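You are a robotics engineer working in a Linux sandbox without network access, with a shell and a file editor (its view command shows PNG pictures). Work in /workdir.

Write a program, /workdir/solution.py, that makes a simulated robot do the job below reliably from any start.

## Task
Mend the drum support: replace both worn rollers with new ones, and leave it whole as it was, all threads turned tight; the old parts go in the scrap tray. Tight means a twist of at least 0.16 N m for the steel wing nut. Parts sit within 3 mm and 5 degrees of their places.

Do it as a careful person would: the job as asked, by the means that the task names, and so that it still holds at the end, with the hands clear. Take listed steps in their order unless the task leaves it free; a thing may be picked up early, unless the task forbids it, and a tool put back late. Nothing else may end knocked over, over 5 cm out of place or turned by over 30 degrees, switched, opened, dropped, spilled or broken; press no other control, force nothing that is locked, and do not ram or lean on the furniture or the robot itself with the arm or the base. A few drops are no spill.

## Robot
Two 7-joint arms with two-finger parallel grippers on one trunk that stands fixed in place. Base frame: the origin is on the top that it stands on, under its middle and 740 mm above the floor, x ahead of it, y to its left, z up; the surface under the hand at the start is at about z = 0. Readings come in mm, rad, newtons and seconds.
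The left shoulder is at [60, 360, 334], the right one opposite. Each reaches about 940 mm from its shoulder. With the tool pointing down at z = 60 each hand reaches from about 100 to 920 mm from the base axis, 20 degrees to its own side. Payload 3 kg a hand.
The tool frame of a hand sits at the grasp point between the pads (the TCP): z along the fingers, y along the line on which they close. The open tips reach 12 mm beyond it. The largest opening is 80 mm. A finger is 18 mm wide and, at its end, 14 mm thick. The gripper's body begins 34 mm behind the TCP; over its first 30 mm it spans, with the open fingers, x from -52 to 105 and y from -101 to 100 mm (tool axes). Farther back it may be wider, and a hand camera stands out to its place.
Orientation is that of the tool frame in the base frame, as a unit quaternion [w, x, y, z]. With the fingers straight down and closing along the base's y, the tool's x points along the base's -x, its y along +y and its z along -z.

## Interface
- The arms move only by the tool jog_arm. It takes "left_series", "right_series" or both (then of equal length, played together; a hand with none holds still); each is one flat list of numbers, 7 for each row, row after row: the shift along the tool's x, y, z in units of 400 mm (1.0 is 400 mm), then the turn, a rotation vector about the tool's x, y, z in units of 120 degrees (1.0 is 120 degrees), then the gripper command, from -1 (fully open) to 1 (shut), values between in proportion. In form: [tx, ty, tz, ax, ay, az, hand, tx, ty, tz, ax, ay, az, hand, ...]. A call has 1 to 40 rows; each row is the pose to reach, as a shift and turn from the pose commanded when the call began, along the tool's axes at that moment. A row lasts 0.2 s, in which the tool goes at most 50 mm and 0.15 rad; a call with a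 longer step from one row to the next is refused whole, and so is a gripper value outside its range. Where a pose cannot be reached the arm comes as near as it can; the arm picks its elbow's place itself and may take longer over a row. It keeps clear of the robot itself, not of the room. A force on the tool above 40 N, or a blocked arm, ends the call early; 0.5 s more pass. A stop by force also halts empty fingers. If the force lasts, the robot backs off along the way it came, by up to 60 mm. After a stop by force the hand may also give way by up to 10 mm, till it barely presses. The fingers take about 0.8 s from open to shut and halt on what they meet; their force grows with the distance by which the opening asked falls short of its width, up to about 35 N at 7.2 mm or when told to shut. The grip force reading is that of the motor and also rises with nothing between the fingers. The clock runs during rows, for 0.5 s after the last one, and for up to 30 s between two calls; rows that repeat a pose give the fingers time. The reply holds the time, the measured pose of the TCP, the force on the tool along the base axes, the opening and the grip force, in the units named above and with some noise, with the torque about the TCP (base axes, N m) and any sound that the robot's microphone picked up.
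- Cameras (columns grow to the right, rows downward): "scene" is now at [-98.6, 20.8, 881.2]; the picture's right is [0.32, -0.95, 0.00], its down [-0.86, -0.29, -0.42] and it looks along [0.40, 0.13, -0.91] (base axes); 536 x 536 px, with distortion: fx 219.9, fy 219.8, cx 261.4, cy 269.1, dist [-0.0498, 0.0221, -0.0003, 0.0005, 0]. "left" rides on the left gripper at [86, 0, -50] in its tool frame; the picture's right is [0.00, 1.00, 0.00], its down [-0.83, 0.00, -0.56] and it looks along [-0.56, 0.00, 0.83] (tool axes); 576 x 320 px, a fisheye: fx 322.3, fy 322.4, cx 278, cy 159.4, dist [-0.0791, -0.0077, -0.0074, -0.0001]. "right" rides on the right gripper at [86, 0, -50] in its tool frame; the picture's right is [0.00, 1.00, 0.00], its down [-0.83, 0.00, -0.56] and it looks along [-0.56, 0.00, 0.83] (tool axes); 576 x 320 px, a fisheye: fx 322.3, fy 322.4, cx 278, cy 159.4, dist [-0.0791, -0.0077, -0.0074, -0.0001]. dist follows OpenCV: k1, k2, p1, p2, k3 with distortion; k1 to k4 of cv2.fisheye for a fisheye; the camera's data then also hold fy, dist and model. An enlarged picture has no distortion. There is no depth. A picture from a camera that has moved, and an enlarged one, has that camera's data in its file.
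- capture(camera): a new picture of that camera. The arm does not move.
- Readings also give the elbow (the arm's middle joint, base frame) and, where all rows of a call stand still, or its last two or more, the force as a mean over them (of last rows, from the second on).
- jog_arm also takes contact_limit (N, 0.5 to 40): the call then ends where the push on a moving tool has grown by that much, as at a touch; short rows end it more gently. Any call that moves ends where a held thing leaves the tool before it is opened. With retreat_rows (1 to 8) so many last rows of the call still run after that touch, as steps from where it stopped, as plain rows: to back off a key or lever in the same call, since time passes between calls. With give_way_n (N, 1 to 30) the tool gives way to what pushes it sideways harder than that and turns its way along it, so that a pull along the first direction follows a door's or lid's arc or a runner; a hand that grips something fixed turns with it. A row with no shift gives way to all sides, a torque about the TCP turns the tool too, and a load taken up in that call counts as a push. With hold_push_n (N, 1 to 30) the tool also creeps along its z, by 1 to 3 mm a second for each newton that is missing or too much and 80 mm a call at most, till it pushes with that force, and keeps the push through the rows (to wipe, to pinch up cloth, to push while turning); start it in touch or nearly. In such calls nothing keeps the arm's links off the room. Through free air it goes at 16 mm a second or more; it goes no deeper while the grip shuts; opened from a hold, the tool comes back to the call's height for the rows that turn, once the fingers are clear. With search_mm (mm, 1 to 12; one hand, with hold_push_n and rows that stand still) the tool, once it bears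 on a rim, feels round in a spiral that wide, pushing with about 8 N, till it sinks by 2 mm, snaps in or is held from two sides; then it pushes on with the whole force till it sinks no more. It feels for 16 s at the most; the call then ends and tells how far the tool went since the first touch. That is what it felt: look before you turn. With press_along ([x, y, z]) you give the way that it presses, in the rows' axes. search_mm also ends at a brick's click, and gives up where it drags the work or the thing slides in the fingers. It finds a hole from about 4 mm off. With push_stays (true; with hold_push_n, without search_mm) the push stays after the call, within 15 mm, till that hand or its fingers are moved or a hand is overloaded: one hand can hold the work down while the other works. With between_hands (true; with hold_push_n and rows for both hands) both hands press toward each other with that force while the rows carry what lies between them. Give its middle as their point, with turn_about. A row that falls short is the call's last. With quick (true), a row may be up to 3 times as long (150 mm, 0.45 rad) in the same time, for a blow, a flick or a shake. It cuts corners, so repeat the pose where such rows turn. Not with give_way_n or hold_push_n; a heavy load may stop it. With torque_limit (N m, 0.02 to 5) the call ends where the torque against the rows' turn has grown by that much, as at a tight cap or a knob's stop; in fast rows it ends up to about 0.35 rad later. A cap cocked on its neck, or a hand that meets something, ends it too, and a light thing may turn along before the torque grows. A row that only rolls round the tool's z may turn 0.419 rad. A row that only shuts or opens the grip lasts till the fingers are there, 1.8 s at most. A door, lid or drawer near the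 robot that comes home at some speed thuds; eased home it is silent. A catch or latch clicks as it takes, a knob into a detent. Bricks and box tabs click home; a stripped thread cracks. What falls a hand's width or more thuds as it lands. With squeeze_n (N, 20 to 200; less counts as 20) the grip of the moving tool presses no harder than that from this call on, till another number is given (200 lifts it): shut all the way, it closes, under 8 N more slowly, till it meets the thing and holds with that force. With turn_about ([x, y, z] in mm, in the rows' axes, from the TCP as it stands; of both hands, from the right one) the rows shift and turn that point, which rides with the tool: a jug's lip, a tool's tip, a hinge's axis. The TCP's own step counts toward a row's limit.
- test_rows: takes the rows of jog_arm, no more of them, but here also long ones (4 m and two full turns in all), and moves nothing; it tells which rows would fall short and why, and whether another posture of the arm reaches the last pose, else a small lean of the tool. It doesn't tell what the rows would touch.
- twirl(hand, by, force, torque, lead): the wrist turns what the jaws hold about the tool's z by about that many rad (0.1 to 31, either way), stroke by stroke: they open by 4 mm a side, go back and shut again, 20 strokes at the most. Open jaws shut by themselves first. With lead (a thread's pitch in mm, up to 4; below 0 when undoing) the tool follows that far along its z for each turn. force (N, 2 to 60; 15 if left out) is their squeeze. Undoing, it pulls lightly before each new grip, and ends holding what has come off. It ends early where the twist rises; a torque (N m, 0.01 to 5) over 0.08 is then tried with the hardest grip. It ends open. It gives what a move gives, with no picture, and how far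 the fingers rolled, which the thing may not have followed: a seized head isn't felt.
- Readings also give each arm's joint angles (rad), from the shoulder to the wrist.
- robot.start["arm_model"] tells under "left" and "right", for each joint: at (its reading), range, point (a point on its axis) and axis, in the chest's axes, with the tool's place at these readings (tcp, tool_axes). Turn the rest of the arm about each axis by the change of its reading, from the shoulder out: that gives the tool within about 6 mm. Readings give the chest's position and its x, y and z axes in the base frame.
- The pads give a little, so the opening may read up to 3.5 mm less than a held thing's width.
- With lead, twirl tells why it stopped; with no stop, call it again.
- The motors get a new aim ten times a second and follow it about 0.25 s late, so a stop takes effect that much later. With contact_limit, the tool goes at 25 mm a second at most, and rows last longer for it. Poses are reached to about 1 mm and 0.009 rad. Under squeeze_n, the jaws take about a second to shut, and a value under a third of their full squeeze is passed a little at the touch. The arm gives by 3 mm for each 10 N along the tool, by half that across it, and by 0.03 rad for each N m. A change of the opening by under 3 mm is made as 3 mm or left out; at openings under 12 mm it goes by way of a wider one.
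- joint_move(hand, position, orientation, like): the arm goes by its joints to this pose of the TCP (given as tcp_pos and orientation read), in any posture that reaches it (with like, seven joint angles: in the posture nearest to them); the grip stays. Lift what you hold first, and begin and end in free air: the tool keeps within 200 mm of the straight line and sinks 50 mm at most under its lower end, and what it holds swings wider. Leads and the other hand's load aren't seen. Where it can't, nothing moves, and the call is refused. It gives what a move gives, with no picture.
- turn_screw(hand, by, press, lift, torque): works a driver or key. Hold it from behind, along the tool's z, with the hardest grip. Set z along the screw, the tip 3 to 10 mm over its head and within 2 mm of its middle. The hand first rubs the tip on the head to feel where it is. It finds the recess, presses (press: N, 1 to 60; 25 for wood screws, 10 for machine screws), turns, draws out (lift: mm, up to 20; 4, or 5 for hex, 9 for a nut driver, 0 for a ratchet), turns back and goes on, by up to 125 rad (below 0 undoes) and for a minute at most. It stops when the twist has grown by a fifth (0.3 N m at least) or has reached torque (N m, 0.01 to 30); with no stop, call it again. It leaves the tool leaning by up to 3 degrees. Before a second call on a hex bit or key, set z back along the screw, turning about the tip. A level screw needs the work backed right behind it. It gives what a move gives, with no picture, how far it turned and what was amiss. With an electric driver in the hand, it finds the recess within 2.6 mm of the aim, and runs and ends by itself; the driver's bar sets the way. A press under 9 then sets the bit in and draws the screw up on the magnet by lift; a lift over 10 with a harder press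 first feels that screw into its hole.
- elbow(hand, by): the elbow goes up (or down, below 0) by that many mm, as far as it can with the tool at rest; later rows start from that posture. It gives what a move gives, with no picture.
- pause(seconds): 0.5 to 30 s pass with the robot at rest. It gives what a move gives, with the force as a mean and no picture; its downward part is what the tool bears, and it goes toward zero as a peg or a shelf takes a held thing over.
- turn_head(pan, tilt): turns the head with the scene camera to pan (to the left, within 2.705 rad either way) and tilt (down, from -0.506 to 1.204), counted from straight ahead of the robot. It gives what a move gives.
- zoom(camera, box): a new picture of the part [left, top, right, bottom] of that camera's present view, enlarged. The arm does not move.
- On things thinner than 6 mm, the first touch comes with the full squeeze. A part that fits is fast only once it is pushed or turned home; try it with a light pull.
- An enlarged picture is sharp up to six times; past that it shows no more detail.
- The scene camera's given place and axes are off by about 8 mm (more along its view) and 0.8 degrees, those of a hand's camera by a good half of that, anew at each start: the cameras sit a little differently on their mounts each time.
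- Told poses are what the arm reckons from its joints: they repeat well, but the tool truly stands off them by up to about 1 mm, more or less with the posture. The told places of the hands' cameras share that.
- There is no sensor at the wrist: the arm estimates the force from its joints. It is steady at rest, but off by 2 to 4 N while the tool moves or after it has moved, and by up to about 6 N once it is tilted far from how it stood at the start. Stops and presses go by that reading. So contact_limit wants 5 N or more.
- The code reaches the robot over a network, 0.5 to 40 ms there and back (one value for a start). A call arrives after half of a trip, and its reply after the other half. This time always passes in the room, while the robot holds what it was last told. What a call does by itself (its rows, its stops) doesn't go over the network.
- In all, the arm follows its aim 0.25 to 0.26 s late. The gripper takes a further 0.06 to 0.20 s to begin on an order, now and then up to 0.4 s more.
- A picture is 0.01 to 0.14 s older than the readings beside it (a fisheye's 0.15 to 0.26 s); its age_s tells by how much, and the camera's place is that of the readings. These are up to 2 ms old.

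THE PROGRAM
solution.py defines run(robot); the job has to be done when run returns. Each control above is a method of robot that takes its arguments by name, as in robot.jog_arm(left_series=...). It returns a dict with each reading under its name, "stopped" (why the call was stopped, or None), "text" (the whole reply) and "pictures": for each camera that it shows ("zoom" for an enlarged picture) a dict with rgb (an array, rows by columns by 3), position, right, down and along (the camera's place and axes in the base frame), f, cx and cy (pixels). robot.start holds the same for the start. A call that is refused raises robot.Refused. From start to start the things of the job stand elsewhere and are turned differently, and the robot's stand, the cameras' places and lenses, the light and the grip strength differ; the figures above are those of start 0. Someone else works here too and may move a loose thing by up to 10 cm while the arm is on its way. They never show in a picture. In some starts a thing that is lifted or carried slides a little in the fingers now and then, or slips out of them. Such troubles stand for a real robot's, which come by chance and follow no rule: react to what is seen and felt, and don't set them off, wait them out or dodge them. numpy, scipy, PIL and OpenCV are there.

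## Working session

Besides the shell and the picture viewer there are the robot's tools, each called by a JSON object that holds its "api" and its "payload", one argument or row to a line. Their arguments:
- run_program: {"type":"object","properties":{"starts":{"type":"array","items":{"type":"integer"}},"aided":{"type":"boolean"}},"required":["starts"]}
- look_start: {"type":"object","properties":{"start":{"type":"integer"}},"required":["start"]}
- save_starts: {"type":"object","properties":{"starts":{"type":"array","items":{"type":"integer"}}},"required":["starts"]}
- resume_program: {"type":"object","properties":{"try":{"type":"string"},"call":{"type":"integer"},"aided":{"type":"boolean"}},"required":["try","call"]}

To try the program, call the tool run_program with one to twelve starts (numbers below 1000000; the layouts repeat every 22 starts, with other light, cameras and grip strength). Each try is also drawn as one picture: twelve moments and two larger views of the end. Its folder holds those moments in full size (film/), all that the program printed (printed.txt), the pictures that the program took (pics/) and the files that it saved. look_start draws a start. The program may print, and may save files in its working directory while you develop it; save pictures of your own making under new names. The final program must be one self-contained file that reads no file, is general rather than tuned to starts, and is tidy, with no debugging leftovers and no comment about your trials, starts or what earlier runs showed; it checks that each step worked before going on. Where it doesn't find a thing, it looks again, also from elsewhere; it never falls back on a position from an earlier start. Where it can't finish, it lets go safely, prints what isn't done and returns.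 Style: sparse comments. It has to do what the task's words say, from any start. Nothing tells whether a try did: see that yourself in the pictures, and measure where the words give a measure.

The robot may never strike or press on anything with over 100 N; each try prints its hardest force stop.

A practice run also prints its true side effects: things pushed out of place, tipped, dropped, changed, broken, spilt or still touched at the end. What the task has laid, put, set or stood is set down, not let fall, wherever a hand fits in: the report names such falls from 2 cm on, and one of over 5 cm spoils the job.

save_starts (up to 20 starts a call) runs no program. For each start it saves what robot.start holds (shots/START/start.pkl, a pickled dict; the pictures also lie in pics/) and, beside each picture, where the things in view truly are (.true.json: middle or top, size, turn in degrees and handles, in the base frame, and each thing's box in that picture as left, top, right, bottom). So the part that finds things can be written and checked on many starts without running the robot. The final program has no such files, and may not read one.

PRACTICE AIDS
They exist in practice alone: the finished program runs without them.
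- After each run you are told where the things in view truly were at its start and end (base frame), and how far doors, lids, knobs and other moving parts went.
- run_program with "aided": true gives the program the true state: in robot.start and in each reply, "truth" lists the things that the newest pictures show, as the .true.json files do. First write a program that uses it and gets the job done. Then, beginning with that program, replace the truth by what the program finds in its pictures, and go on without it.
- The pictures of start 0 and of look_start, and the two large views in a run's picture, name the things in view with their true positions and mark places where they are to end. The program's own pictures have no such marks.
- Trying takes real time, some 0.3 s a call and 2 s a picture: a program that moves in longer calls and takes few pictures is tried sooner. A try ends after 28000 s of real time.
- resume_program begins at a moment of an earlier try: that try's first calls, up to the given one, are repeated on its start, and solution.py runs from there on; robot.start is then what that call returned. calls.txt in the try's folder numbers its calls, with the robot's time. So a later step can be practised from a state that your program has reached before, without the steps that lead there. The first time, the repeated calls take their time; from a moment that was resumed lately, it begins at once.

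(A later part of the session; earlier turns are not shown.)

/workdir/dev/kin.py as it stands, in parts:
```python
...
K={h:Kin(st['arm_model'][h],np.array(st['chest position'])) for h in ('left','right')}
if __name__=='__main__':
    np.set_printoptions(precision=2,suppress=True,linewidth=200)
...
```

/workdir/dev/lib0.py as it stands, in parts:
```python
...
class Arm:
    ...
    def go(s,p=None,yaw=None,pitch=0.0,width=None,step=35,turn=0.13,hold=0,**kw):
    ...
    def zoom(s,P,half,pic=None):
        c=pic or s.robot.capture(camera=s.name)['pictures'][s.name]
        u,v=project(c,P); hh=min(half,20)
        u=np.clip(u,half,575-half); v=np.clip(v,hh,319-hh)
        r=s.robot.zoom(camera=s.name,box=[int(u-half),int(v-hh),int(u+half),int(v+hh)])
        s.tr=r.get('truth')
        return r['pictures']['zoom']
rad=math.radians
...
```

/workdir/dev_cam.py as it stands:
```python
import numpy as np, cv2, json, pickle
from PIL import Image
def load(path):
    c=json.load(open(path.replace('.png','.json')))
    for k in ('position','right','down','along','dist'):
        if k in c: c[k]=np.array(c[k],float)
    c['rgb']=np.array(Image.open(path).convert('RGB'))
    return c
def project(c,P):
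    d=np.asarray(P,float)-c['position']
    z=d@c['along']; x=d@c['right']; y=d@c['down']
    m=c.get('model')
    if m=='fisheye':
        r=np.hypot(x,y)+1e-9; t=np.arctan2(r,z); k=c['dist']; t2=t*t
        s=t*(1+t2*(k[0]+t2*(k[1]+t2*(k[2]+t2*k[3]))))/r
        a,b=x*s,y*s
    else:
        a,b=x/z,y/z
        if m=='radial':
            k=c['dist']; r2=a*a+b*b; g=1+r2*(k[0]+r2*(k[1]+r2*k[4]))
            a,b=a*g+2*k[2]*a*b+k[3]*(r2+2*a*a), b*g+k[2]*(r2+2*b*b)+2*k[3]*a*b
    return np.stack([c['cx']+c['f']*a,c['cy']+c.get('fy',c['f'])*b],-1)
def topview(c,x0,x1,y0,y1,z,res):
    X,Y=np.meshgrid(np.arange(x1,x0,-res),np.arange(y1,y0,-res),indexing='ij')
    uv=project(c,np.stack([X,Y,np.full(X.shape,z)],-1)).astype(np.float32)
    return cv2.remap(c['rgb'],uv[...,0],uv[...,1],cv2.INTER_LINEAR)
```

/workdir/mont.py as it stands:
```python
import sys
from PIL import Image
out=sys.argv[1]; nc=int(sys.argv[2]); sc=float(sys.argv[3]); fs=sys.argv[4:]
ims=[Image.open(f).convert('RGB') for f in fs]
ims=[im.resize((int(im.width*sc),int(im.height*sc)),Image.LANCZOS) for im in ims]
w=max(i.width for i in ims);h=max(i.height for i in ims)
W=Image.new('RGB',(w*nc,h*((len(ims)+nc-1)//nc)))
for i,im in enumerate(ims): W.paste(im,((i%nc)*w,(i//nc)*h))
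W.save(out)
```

{"api": "resume_program", "payload": {
  "try": "010_start0",
  "call": 255,
  "aided": true
}}

```text
start 0: the program ran to its end; ended at 594 s after 166 calls; force stops 3, the hardest at 47 N; side effects: none; picture: runs/014_start0/film.png
truly, at the start (base frame, mm): new roller middle [149.0, 72.0, 15.0], turned -81.0 degrees; spacer sleeve middle [407.0, 244.0, 67.0], turned -135.0 degrees; new roller middle [124.0, -123.0, 15.0], turned -153.0 degrees; spacer sleeve middle [279.0, 117.0, 67.0], turned -135.0 degrees; tie bar middle [343.0, 180.0, 86.0], turned -135.0 degrees; idler pulley middle [375.0, 148.0, 37.0], turned -135.0 degrees; steel wing nut middle [407.0, 244.0, 92.0], turned -135.0 degrees; steel wing nut middle [279.0, 117.0, 92.0], turned -135.0 degrees; pulley clip middle [375.0, 148.0, 52.0], turned -135.0 degrees; worn roller middle [407.0, 244.0, 43.0], turned -135.0 degrees; worn roller middle [279.0, 117.0, 43.0], turned -135.0 degrees; drum scrap top [457.0, 442.0, 4.0], turned -140.0 degrees; drum support leaflet middle [583.0, 77.0, 133.0], turned -117.0 degrees; scrap tray middle [457.0, 442.0, 18.0], turned -140.0 degrees
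truly, at the end (base frame, mm): new roller middle [149.0, 72.0, 15.0], turned -81.0 degrees; spacer sleeve middle [407.0, 244.0, 67.0], turned -135.0 degrees; new roller middle [124.0, -123.0, 15.0], turned -153.0 degrees; spacer sleeve middle [280.0, 116.0, 67.0], turned -144.0 degrees; tie bar middle [387.0, 93.0, 10.0], turned -135.0 degrees; idler pulley middle [375.0, 148.0, 37.0], turned -135.0 degrees; steel wing nut middle [407.0, 244.0, 101.0], turned -135.0 degrees; steel wing nut middle [279.0, 117.0, 101.0], turned -135.0 degrees; pulley clip middle [375.0, 148.0, 52.0], turned -135.0 degrees; worn roller middle [407.0, 244.0, 43.0], turned -135.0 degrees; worn roller middle [279.0, 117.0, 43.0], turned -135.0 degrees; drum scrap top [457.0, 442.0, 4.0], turned -140.0 degrees; drum support leaflet middle [583.0, 77.0, 133.0], turned -117.0 degrees; scrap tray middle [457.0, 442.0, 18.0], turned -140.0 degrees
, -6.1] | stops so far: 3, the hardest at 47 N | stopped in row 3 (left hand): it sank and bears again, or is held from two sides; the commanded pose is now the measured one
steel wing nut off [-0.71  0.71] touch z 105.6 e [-0.2  0.2] f [-0.1 -3.2  1.1] [([279.0, 117.0, 101.0], -135.0, 0)]
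   -> 3.8 s z 105.5 e [-0.2  0.2] f [-1.7 -2.2  2.1] w 19.7 [([279.0, 117.0, 101.0], -135.0, 0)] stopped in row 3 (left hand): it sank and bears again, or is held from two sides; the commanded pose is now the measured one | the left tool went since the first touch: [0.0, 0.0, 0.0] | stops so far: 3, the hardest at 47 N | stopped in row 3 (left hand): it sank and bears again, or is held from two sides; the commanded pose is now the measured one
steel wing nut off [-2.12 -2.12] touch z 111.9 e [-2.2 -1.9] f [ 2.1 -1.6  1. ] [([277.0, 114.0, 108.0], -135.0, 1)]
   -> 5.3 s z 105.6 e [-0.1  0.1] f [-0.7 -0.4  2.5] w 19.7 [([279.0, 117.0, 101.0], -135.0, 0)] stopped in row 3 (left hand): it sank and bears again, or is held from two sides; the commanded pose is now the measured one | the left tool went since the first touch: [1.9, 2.4, -6.4] | stops so far: 3, the hardest at 47 N | stopped in row 3 (left hand): it sank and bears again, or is held from two sides; the commanded pose is now the measured one
[([279.0, 117.0, 101.0], -135.0, 0)]
steel wing nut off [ 2.12 -2.12] touch z 110.8 e [ 2.  -1.7] f [ 0.3 -3.   1.3] [([409.0, 242.0, 108.0], -135.0, 0)]
   -> 5.2 s z 104.6 e [0.  0.3] f [ 0.6 -1.3  1.2] w 19.7 [([407.0, 244.0, 101.0], -135.0, 0)] stopped in row 3 (left hand): it sank and bears again, or is held from two sides; the commanded pose is now the measured one | the left tool went since the first touch: [-2.2, 2.0, -6.1] | stops so far: 3, the hardest at 47 N | stopped in row 3 (left hand): it sank and bears again, or is held from two sides; the commanded pose is now the measured one
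steel wing nut off [0. 0.] touch z 105.1 e [0.  0.3] f [-0.2 -0.2  2. ] [([407.0, 244.0, 101.0], -135.0, 0)]
   -> 4.6 s z 104.9 e [0.1 0.4] f [ 0.3 -0.2  1.8] w 19.7 [([407.0, 244.0, 101.0], -135.0, 0)] stopped in row 3 (left hand): it sank and bears again, or is held from two sides; the commanded pose is now the measured one | the left tool went since the first touch: [0.0, 0.1, -0.1] | stops so far: 3, the hardest at 47 N | stopped in row 3 (left hand): it sank and bears again, or is held from two sides; the commanded pose is now the measured one
[([407.0, 244.0, 101.0], -135.0, 0)]
```

```bash
cd /workdir; sed -e 's/the commanded pose is now the measured one//g; s/stopped in row . (left hand)://g; s/stops so far[^|]*|//' runs/014_start0/printed.txt | cut -c1-330; python mont.py pics/m1.png 3 1 runs/014_start0/pics/*zoom.png
```

```text
worn roller off [ 2.12 -2.12] touch z 118.6 e [ 2.59 -2.59] f [ 1.2 -0.3  2. ] [([281.0, 115.0, 111.0], -135.0, 0)]
   -> 4.3 s z 103.2 e [ 1.99 -2.49] f [0.6 0.  1.4] w 57.4 [([280.0, 115.0, 96.0], -135.0, 0)]  it sank and bears again, or is held from two sides;  | the left tool went since the first touch: [-0.7, 0.0, -15.4] |  it sank and bears again, or is held from two sides; 
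worn roller off [-2.12  2.12] touch z 119.2 e [-2.11  2.11] f [ 1.3 -1.9  1.9] [([276.0, 119.0, 112.0], -135.0, 0)]
   -> 5.3 s z 103.1 e [-1.41 -0.69] f [ 0.4 -0.3  2.7] w 57.4 [([277.0, 117.0, 96.0], -135.0, 0)]  it sank and bears again, or is held from two sides;  | the left tool went since the first touch: [0.8, -2.7, -16.0] |  it sank and bears again, or is held from two sides; 
worn roller off [2.12 2.12] touch z 118.9 e [2.19 2.51] f [ 2.3 -1.4  2.4] [([281.0, 120.0, 112.0], -135.0, 0)]
   -> 5.4 s z 102.8 e [1.19 1.61] f [ 1.3 -0.7  1.1] w 57.4 [([280.0, 119.0, 96.0], -135.0, 1)]  it sank and bears again, or is held from two sides;  | the left tool went since the first touch: [-0.9, -0.9, -16.1] |  it sank and bears again, or is held from two sides; 
worn roller off [ 2.83 -0.  ] touch z 114.0 e [ 2.99 -0.29] f [-0.2 -1.2 -0.6] [([281.0, 117.0, 107.0], -136.0, 0)]
   -> 10.4 s z 50.4 e [ 1.59 -1.09] f [ 1.1 -2.1  2.2] w 57.4 [([280.0, 116.0, 43.0], -136.0, 0)]  it sank and bears again, or is held from two sides;  | the left tool went since the first touch: [-0.8, -0.5, -52.3] |  it sank and bears again, or is held from two sides; 
seated: t=363.0 p=[280.9 115.   51.3] e=[0.09 0.01 0.3 ] ypr=[-44.7  40.    0.7] f=[ 2.3 -1.6 -0.1] tq=[0.15 0.1  0.03] w=57.4 gf=35.3  
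spacer sleeve off [ 2.47 -2.47] touch z 111.2 e [ 1.9 -2.1] f [ 0.7 -1.5  1.2] [([281.0, 114.0, 106.0], -135.0, 1)]
   -> 5.8 s z 72.3 e [-0.3  0.1] f [ 0.7 -1.   0.5] w 20.3 [([279.0, 117.0, 67.0], -135.0, 1)]  it sank and bears again, or is held from two sides;  | the left tool went since the first touch: [-2.5, 2.5, -38.8] |  it sank and bears again, or is held from two sides; 
spacer sleeve off [-2.12  2.12] touch z 110.8 e [-2.4  2.3] f [ 0.4 -0.5  0.3] [([277.0, 119.0, 106.0], -135.0, 0)]
   -> 10.5 s z 70.8 e [-0.2  0.5] f [ 0.6 -2.4 -0.6] w 20.3 [([279.0, 117.0, 67.0], -135.0, 0)]  the force on the tool passed its limit at 40 N (the readings are from after the stop);  | the left tool went since the first touch: [1.2, -1.2, -24.0] |   the force on the tool passed its limit at 40 N (the readings are from after th
spacer sleeve off [2.12 2.12] touch z 109.4 e [2.6 1.9] f [0.9 0.6 1.8] [([282.0, 119.0, 106.0], -135.0, 0)]
   -> 2.7 s z 93.4 e [0.6 1.7] f [ 0.8 -0.6  0.4] w 20.3 [([280.0, 118.0, 90.0], -135.0, 1)]  the force on the tool passed its limit at 40 N (the readings are from after the stop);  | the left tool went since the first touch: [-2.2, 0.1, -15.9] |   the force on the tool passed its limit at 40 N (the readings are from after the s
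spacer sleeve off [ 0.71 -0.71] touch z 105.5 e [ 0.8 -0.6] f [ 1.1 -1.1  1.1] [([407.0, 243.0, 102.0], -135.0, 0)]
   -> 4.4 s z 70.8 e [0.4 0.3] f [-0.3 -1.3  2.2] w 20.3 [([407.0, 244.0, 67.0], -135.0, 0)]  it sank and bears again, or is held from two sides;  | the left tool went since the first touch: [-0.3, 0.4, -21.7] |   it sank and bears again, or is held from two sides; 
bar: t=438.5 p=[390.8  90.4 141.4] e=[-1.6  2.   1.4] ypr=[-135.     0.1    0. ] f=[-0.1 -1.9 -1.1] tq=[ 0.21 -0.03 -0.05] w=0.0 gf=26.4  stops so far: 3, the hardest at 47 N
tie bar off [ 0. -0.] touch z 116.1 e [-0.8  1.4] f [-0.9 -1.8  1.8] []
   -> 14.6 s z 36.4 e [2.5 6.3] f [ 1.4 -2.   1.8] w 0.0 [] None | the left tool went since the first touch: [3.0, 4.2, -9.3] | stops so far: 3, the hardest at 47 N
tie bar off [ 2.12 -2.12] touch z 114.1 e [ 2.7 -1.8] f [-0.5 -1.8  1.3] []
   -> 15.1 s z 35.0 e [6.5 5.9] f [ 0.7 -0.1 -0.2] w 0.0 [] None | the left tool went since the first touch: [3.7, 7.9, -10.9] | stops so far: 3, the hardest at 47 N
tie bar off [2.12 2.12] touch z 114.9 e [1.4 2.3] f [-0.6 -1.1  0.7] []
   -> 19.1 s z 34.4 e [8.1 7.1] f [ 1.5 -0.9 -0.3] w 0.0 [] None | the left tool went since the first touch: [5.2, 4.6, -8.9] | stops so far: 3, the hardest at 47 N
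bar seated: t=510.8 p=[350.8 187.   96.7] e=[-0.3 -0.1  0.7] ypr=[-133.2    0.3   -0.1] f=[-0.9 -0.8 -1. ] tq=[ 0.02 -0.08 -0.06] w=0.0 gf=26.6  stops so far: 3, the hardest at 47 N
steel wing nut off [ 1.41 -1.41] touch z 110.6 e [ 0.5 -1.2] f [-0.1 -1.1  0.4] [([280.0, 115.0, 108.0], -135.0, 1)]
   -> 4.9 s z 104.5 e [-0.3  0. ] f [ 1.  -0.3  1.7] w 19.7 [([279.0, 117.0, 101.0], -135.0, 0)]  it sank and bears again, or is held from two sides;  | the left tool went since the first touch: [-1.1, 1.3, -5.9] |   it sank and bears again, or is held from two sides; 
steel wing nut off [1.06 1.06] touch z 111.0 e [1.7 1.3] f [-0.9 -1.1  0.5] [([281.0, 118.0, 108.0], -135.0, 0)]
   -> 4.3 s z 105.0 e [-0.2  0.2] f [-1.9 -0.7  1.4] w 19.7 [([279.0, 117.0, 101.0], -135.0, 0)]  it sank and bears again, or is held from two sides;  | the left tool went since the first touch: [-1.6, -1.1, -6.1] |   it sank and bears again, or is held from two sides; 
steel wing nut off [-0.71  0.71] touch z 105.6 e [-0.2  0.2] f [-0.1 -3.2  1.1] [([279.0, 117.0, 101.0], -135.0, 0)]
   -> 3.8 s z 105.5 e [-0.2  0.2] f [-1.7 -2.2  2.1] w 19.7 [([279.0, 117.0, 101.0], -135.0, 0)]  it sank and bears again, or is held from two sides;  | the left tool went since the first touch: [0.0, 0.0, 0.0] |   it sank and bears again, or is held from two sides; 
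steel wing nut off [-2.12 -2.12] touch z 111.9 e [-2.2 -1.9] f [ 2.1 -1.6  1. ] [([277.0, 114.0, 108.0], -135.0, 1)]
   -> 5.3 s z 105.6 e [-0.1  0.1] f [-0.7 -0.4  2.5] w 19.7 [([279.0, 117.0, 101.0], -135.0, 0)]  it sank and bears again, or is held from two sides;  | the left tool went since the first touch: [1.9, 2.4, -6.4] |   it sank and bears again, or is held from two sides; 
[([279.0, 117.0, 101.0], -135.0, 0)]
steel wing nut off [ 2.12 -2.12] touch z 110.8 e [ 2.  -1.7] f [ 0.3 -3.   1.3] [([409.0, 242.0, 108.0], -135.0, 0)]
   -> 5.2 s z 104.6 e [0.  0.3] f [ 0.6 -1.3  1.2] w 19.7 [([407.0, 244.0, 101.0], -135.0, 0)]  it sank and bears again, or is held from two sides;  | the left tool went since the first touch: [-2.2, 2.0, -6.1] |   it sank and bears again, or is held from two sides; 
steel wing nut off [0. 0.] touch z 105.1 e [0.  0.3] f [-0.2 -0.2  2. ] [([407.0, 244.0, 101.0], -135.0, 0)]
   -> 4.6 s z 104.9 e [0.1 0.4] f [ 0.3 -0.2  1.8] w 19.7 [([407.0, 244.0, 101.0], -135.0, 0)]  it sank and bears again, or is held from two sides;  | the left tool went since the first touch: [0.0, 0.1, -0.1] |   it sank and bears again, or is held from two sides; 
[([407.0, 244.0, 101.0], -135.0, 0)]
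```

```bash
cd /workdir; cat > dev/e10.py <<'EOF'
def run(robot):
    L=Arm(robot,'left'); R=Arm(robot,'right')
    def shot(a,box=None):
        a.go(pitch=a.pitch,hold=2); robot.capture(camera=a.name); a.robot.zoom(camera=a.name,box=box or [128,0,448,320]); print(a.name,a.cp,round(math.degrees(a.yaw)),round(math.degrees(a.pitch)),a.q)
    R.go([400,-230,400],rad(0)); R.go([330,-150,330],rad(0))
    L.go([400,330,330],rad(-90)); L.go([300,200,200],rad(-150)); shot(L)
    L.go([220,60,140],rad(-170)); shot(L)
    L.go([100,60,200]+np.array([100,0,0]),rad(-130),rad(0)); shot(L)
    L.go([330,170,330],rad(-90),rad(0)); L.go([330,120,290],rad(-90),rad(55)); shot(L)
    R.go(yaw=rad(90)); shot(L)
    R.go(yaw=rad(-90),width=30); shot(L)
    R.go(yaw=rad(-45),width=30); shot(L)
    L.go([330,200,330],rad(-90),rad(0))
    R.go([350,-250,400],rad(0))
    for y,p,o in ((-45,-35,0),(-135,-35,0),(45,-35,0),(-45,0,0),(-135,0,0),(45,0,0)):
        L.go(M+o*U+200*Z,rad(y),rad(p)); shot(L)
EOF
cat dev/lib0.py dev/e10.py > solution.py
```

```text
(no output)
```

{"api": "run_program", "payload": {
  "starts": [20],
  "aided": true
}}

```text
start 20: the program ran to its end; ended at 71 s after 61 calls; force stops 0; side effects: none; picture: runs/015_start20/film.png
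truly, at the start (base frame, mm): new roller middle [96.0, 69.0, 15.0], turned -12.0 degrees; spacer sleeve middle [407.0, 244.0, 67.0], turned -135.0 degrees; new roller middle [90.0, -61.0, 15.0], turned 106.0 degrees; spacer sleeve middle [279.0, 117.0, 67.0], turned -135.0 degrees; tie bar middle [343.0, 180.0, 86.0], turned -135.0 degrees; idler pulley middle [375.0, 148.0, 37.0], turned -135.0 degrees; steel wing nut middle [407.0, 244.0, 92.0], turned -135.0 degrees; steel wing nut middle [279.0, 117.0, 92.0], turned -135.0 degrees; pulley clip middle [375.0, 148.0, 52.0], turned -135.0 degrees; worn roller middle [407.0, 244.0, 43.0], turned -135.0 degrees; worn roller middle [279.0, 117.0, 43.0], turned -135.0 degrees; drum scrap top [439.0, 451.0, 4.0], turned -153.0 degrees; drum support leaflet middle [578.0, 65.0, 133.0], turned -133.0 degrees; scrap tray middle [439.0, 451.0, 18.0], turned -153.0 degrees
truly, at the end (base frame, mm): new roller middle [96.0, 69.0, 15.0], turned -12.0 degrees; spacer sleeve middle [407.0, 244.0, 67.0], turned -135.0 degrees; new roller middle [90.0, -61.0, 15.0], turned 106.0 degrees; spacer sleeve middle [279.0, 117.0, 67.0], turned -135.0 degrees; tie bar middle [343.0, 180.0, 86.0], turned -135.0 degrees; idler pulley middle [375.0, 148.0, 37.0], turned -135.0 degrees; steel wing nut middle [407.0, 244.0, 92.0], turned -135.0 degrees; steel wing nut middle [279.0, 117.0, 92.0], turned -135.0 degrees; pulley clip middle [375.0, 148.0, 52.0], turned -135.0 degrees; worn roller middle [407.0, 244.0, 43.0], turned -135.0 degrees; worn roller middle [279.0, 117.0, 43.0], turned -135.0 degrees; drum scrap top [439.0, 451.0, 4.0], turned -153.0 degrees; drum support leaflet middle [578.0, 65.0, 133.0], turned -133.0 degrees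; scrap tray middle [439.0, 451.0, 18.0], turned -153.0 degrees
left [300. 200. 200.] -150 0 [ 1.12 -0.73 -0.68  3.   -0.6   0.84 -1.61]
left [220.  60. 140.] -170 0 [ 1.66 -0.25 -0.68  2.91 -0.37  0.46 -1.63]
left [200.  60. 200.] -130 0 [ 1.49 -0.47 -0.42  2.9  -0.29  0.7  -0.93]
left [330. 120. 290.] -90 55 [ 1.41 -1.25 -1.37  3.03 -0.72  0.41 -0.74]
left [330. 120. 290.] -90 55 [ 1.41 -1.25 -1.37  3.03 -0.72  0.41 -0.74]
left [330. 120. 290.] -90 55 [ 1.41 -1.25 -1.37  3.03 -0.72  0.41 -0.74]
left [330. 120. 290.] -90 55 [ 1.41 -1.25 -1.37  3.03 -0.72  0.41 -0.74]
left [343. 180. 200.] -45 -35 [ 1.47 -0.09 -0.85  2.48 -0.15  1.33 -0.06]
left [343. 180. 200.] -135 -35 [ 1.5  -0.47 -0.72  2.84 -1.09  1.1  -0.76]
left [343. 180. 200.] 45 -35 [ 1.17 -0.39 -0.88  2.76  0.32  0.93  0.93]
left [343. 180. 200.] -45 0 [ 1.21 -0.55 -0.74  2.88 -0.53  0.76  0.16]
left [343. 180. 200.] -135 0 [ 1.46 -0.71 -1.02  2.85 -0.79  0.89 -1.22]
left [343. 180. 200.] 45 0 [ 0.93 -0.46 -0.42  2.89 -0.29  0.7   1.55]
```

```bash
cd /workdir; python mont.py pics/m1.png 3 1 $(ls runs/015_start20/pics/*_left.png | sed -n 2,14p);  python mont.py pics/m2.png 3 1 $(ls runs/015_start20/pics/*zoom.png | sed -n '1,2p;4,7p')
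```

```text
(no output)
```

View /workdir/pics/m1.png

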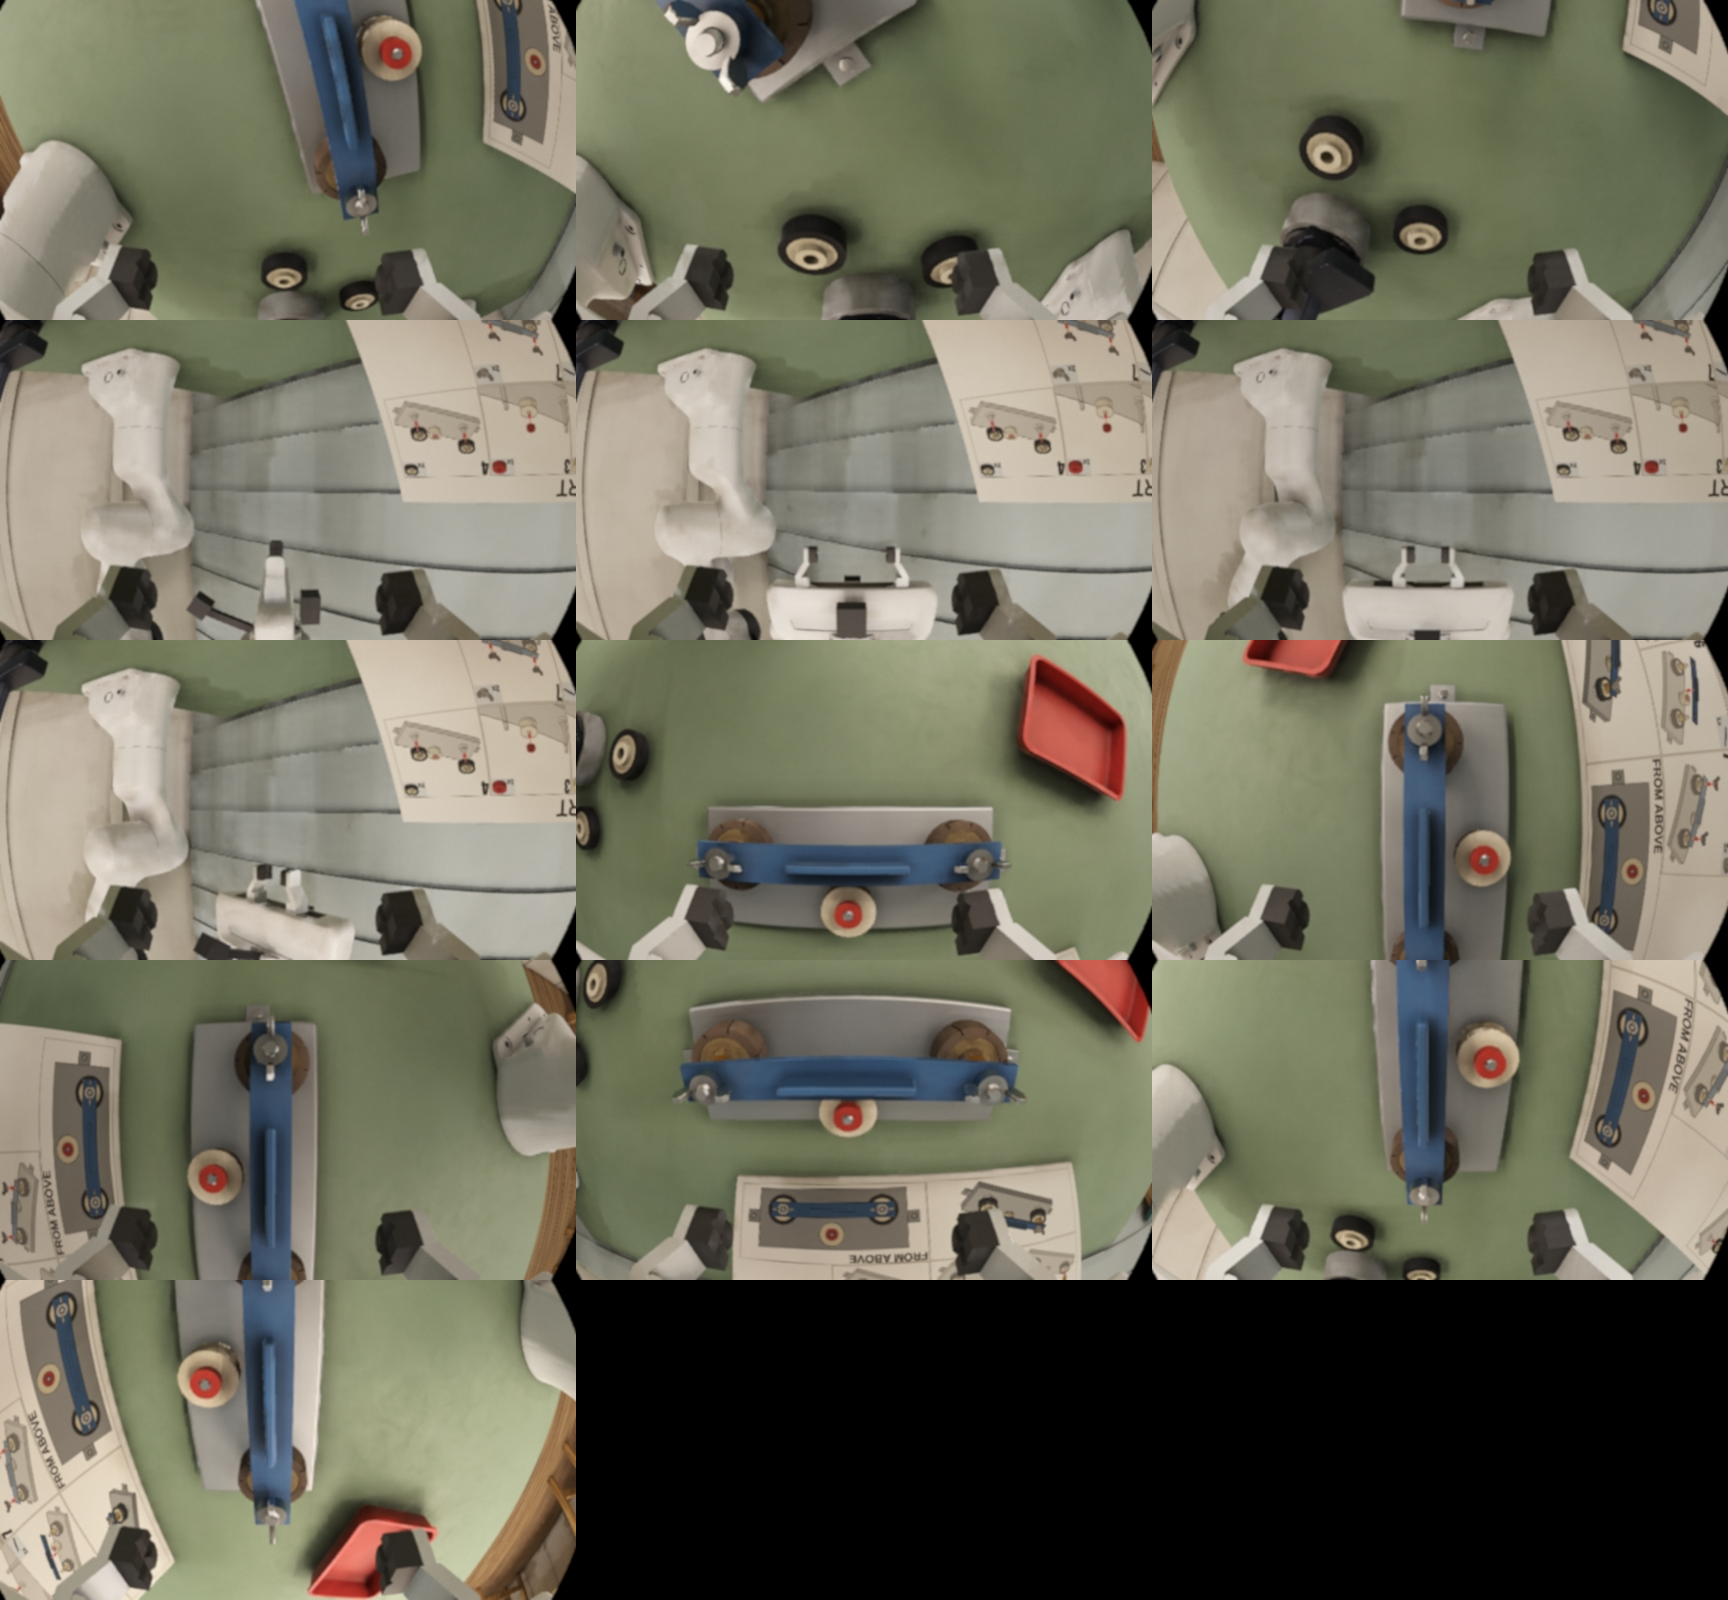

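```bash
cd /workdir; ls runs/015_start20/pics | grep png | tr '\n' ' '; cat > dev/meas1.py <<'EOF'
import sys; sys.path.insert(0,'/workdir')
from dev_cam import *
import glob
def plane(c,o,a,b,ra,rb,res,step=20):
    A,B=np.meshgrid(np.arange(ra[0],ra[1],res),np.arange(rb[1],rb[0],-res))
    P=np.array(o)+A[...,None]*np.array(a)+B[...,None]*np.array(b)
    uv=project(c,P).astype(np.float32); im=cv2.remap(c['rgb'],uv[...,0],uv[...,1],cv2.INTER_CUBIC)
    for t in range(int(np.ceil(ra[0]/step))*step,ra[1],step):
        x=int((t-ra[0])/res); im[::3,x]=(255,255,0); cv2.putText(im,str(t),(x+1,10),0,.33,(0,0,255),1)
    for t in range(int(np.ceil(rb[0]/step))*step+step,rb[1],step):
        y=int((rb[1]-t)/res); im[y,::3]=(255,255,0); cv2.putText(im,str(t),(1,y-1),0,.33,(0,0,255),1)
    return im
if __name__=='__main__':
    z=sorted(glob.glob('runs/015_start20/pics/*zoom.png')); f=sorted(glob.glob('runs/015_start20/pics/*left.png'))[1:]
    o=[330,-150,330]
    a=plane(load(z[3]),o,[-1,0,0],[0,0,1],(-120,120),(-30,130),.3)
    b=plane(load(z[4]),o,[-1,0,0],[0,0,1],(-120,120),(-30,130),.3)
    c=plane(load(z[5]),o,[-1,0,0],[0,0,1],(-120,120),(-30,130),.3)
    U=np.array([1,1,0])/2**.5; N=np.array([1,-1,0])/2**.5
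    d=plane(load(f[7]),[343,180,20],U,N,(-180,180),(-120,120),.45)
    Image.fromarray(np.vstack([np.hstack([a,b]),np.hstack([c,d])])).save('pics/m1.png')
EOF
python dev/meas1.py
```

```text
000_left.png 000_right.png 000_scene.png 007_left.png 008_zoom.png 012_left.png 013_zoom.png 016_left.png 017_zoom.png 022_left.png 023_zoom.png 027_left.png 028_zoom.png 033_left.png 034_zoom.png 037_left.png 038_zoom.png 045_left.png 046_zoom.png 050_left.png 051_zoom.png 056_left.png 057_zoom.png 061_left.png 062_zoom.png 066_left.png 067_zoom.png 072_left.png 073_zoom.png 
```

View /workdir/pics/m1.png

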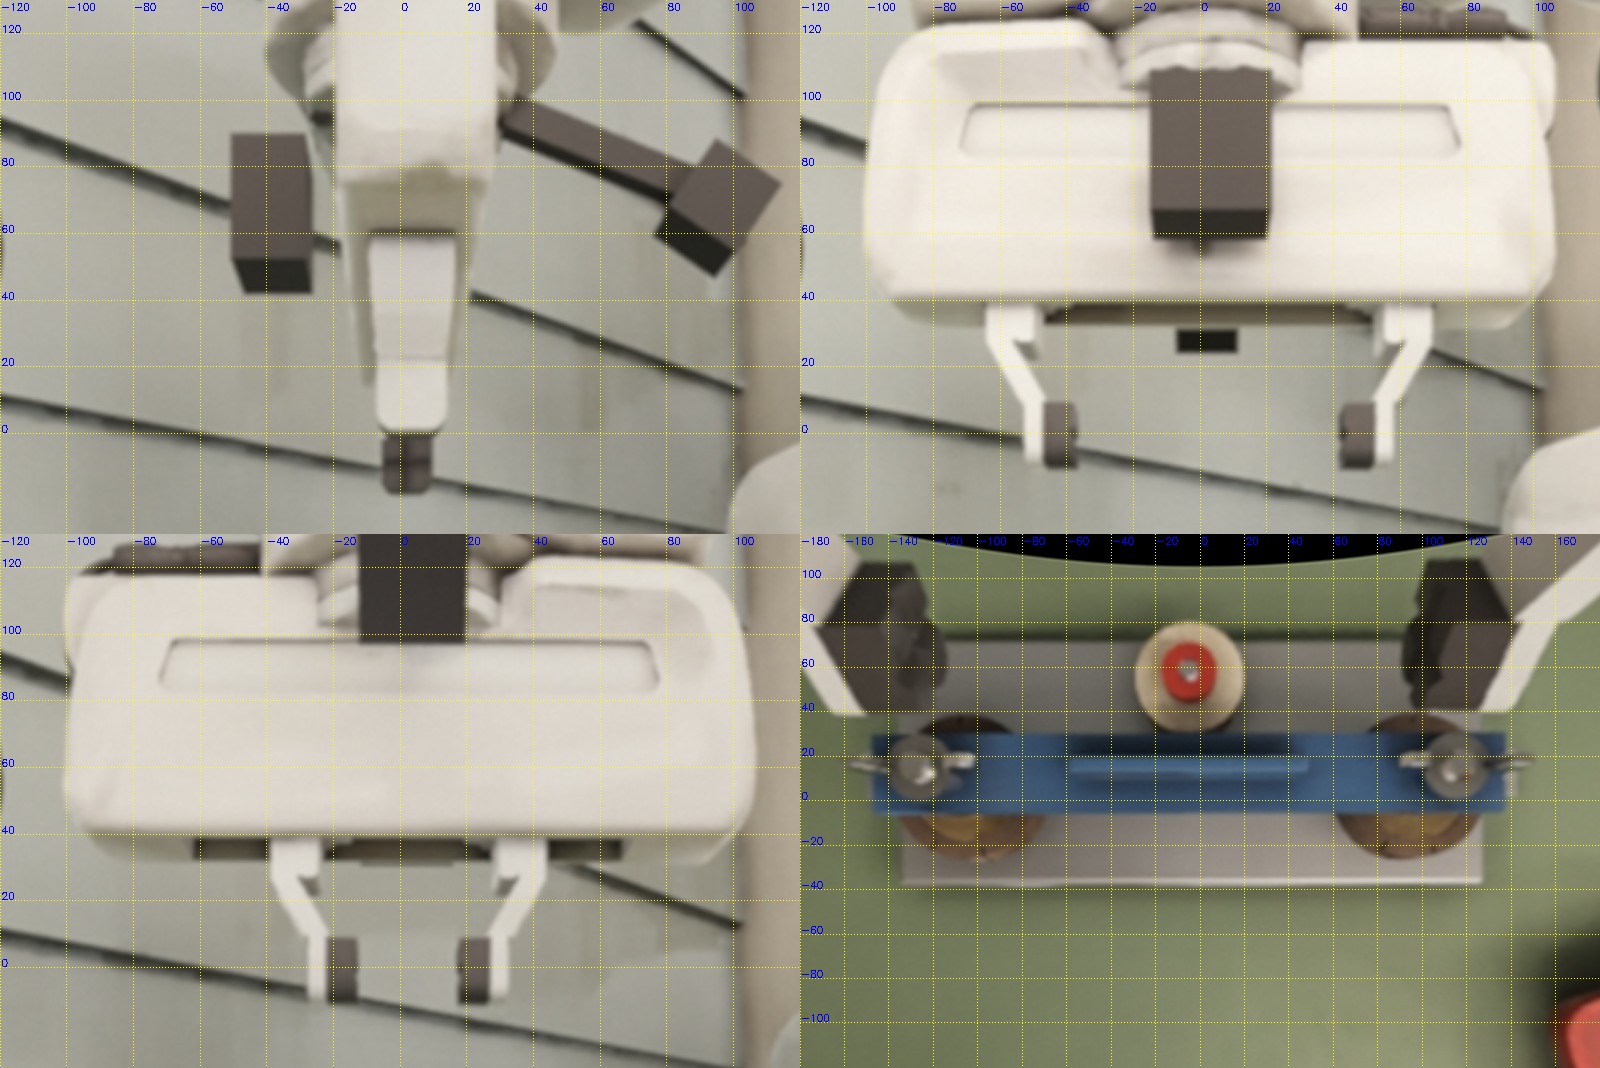

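```bash
cd /workdir; cat > dev/meas2.py <<'EOF'
import sys; sys.path.insert(0,'/workdir'); sys.path.insert(0,'/workdir/dev')
from meas1 import *
def draw(c,scale,crop):
    im=cv2.resize(c['rgb'],None,fx=scale,fy=scale,interpolation=cv2.INTER_CUBIC); im=np.clip((im/255.)**.55*255,0,255).astype(np.uint8).copy()
    def poly(P,col): cv2.polylines(im,[((project(c,np.array(P,float))+.5)*scale).astype(np.int32)],False,col,1)
    t=np.linspace(0,6.29,40)
    for z in (0,35): poly(np.c_[45*np.cos(t)-0,45*np.sin(t),0*t+z],(255,0,0))
    for z in (100,140): poly([[-20,-25,z],[60,-25,z],[60,25,z],[-20,25,z],[-20,-25,z]],(255,255,0))
    poly([[0,0,z] for z in range(0,600,20)],(0,255,255))
    for y in (360,-360):
        poly([[60+71,y-70,0],[60+71,y+70,0],[60-154,y+95,0],[60-154,y-95,0],[60+71,y-70,0]],(255,0,255))
        for z in (0,140,250): poly(np.c_[65*np.cos(t)+60,65*np.sin(t)+y,0*t+z],(255,0,0))
    x0,y0,x1,y1=[int(v*scale) for v in crop]
    return cv2.resize(im[y0:y1,x0:x1],(700,700))
p='runs/015_start20/pics/'
ims=[draw(load(p+'016_left.png'),4,(60,120,260,320)),draw(load(p+'022_left.png'),4,(0,0,240,240)),draw(load(p+'000_scene.png'),4,(140,260,420,536)),draw(load('shots/12/pics/000_scene.png'),4,(120,260,400,536))]
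Image.fromarray(np.vstack([np.hstack(ims[:2]),np.hstack(ims[2:])])).save('pics/m1.png')
EOF
python dev/meas2.py
```

```text
(no output)
```

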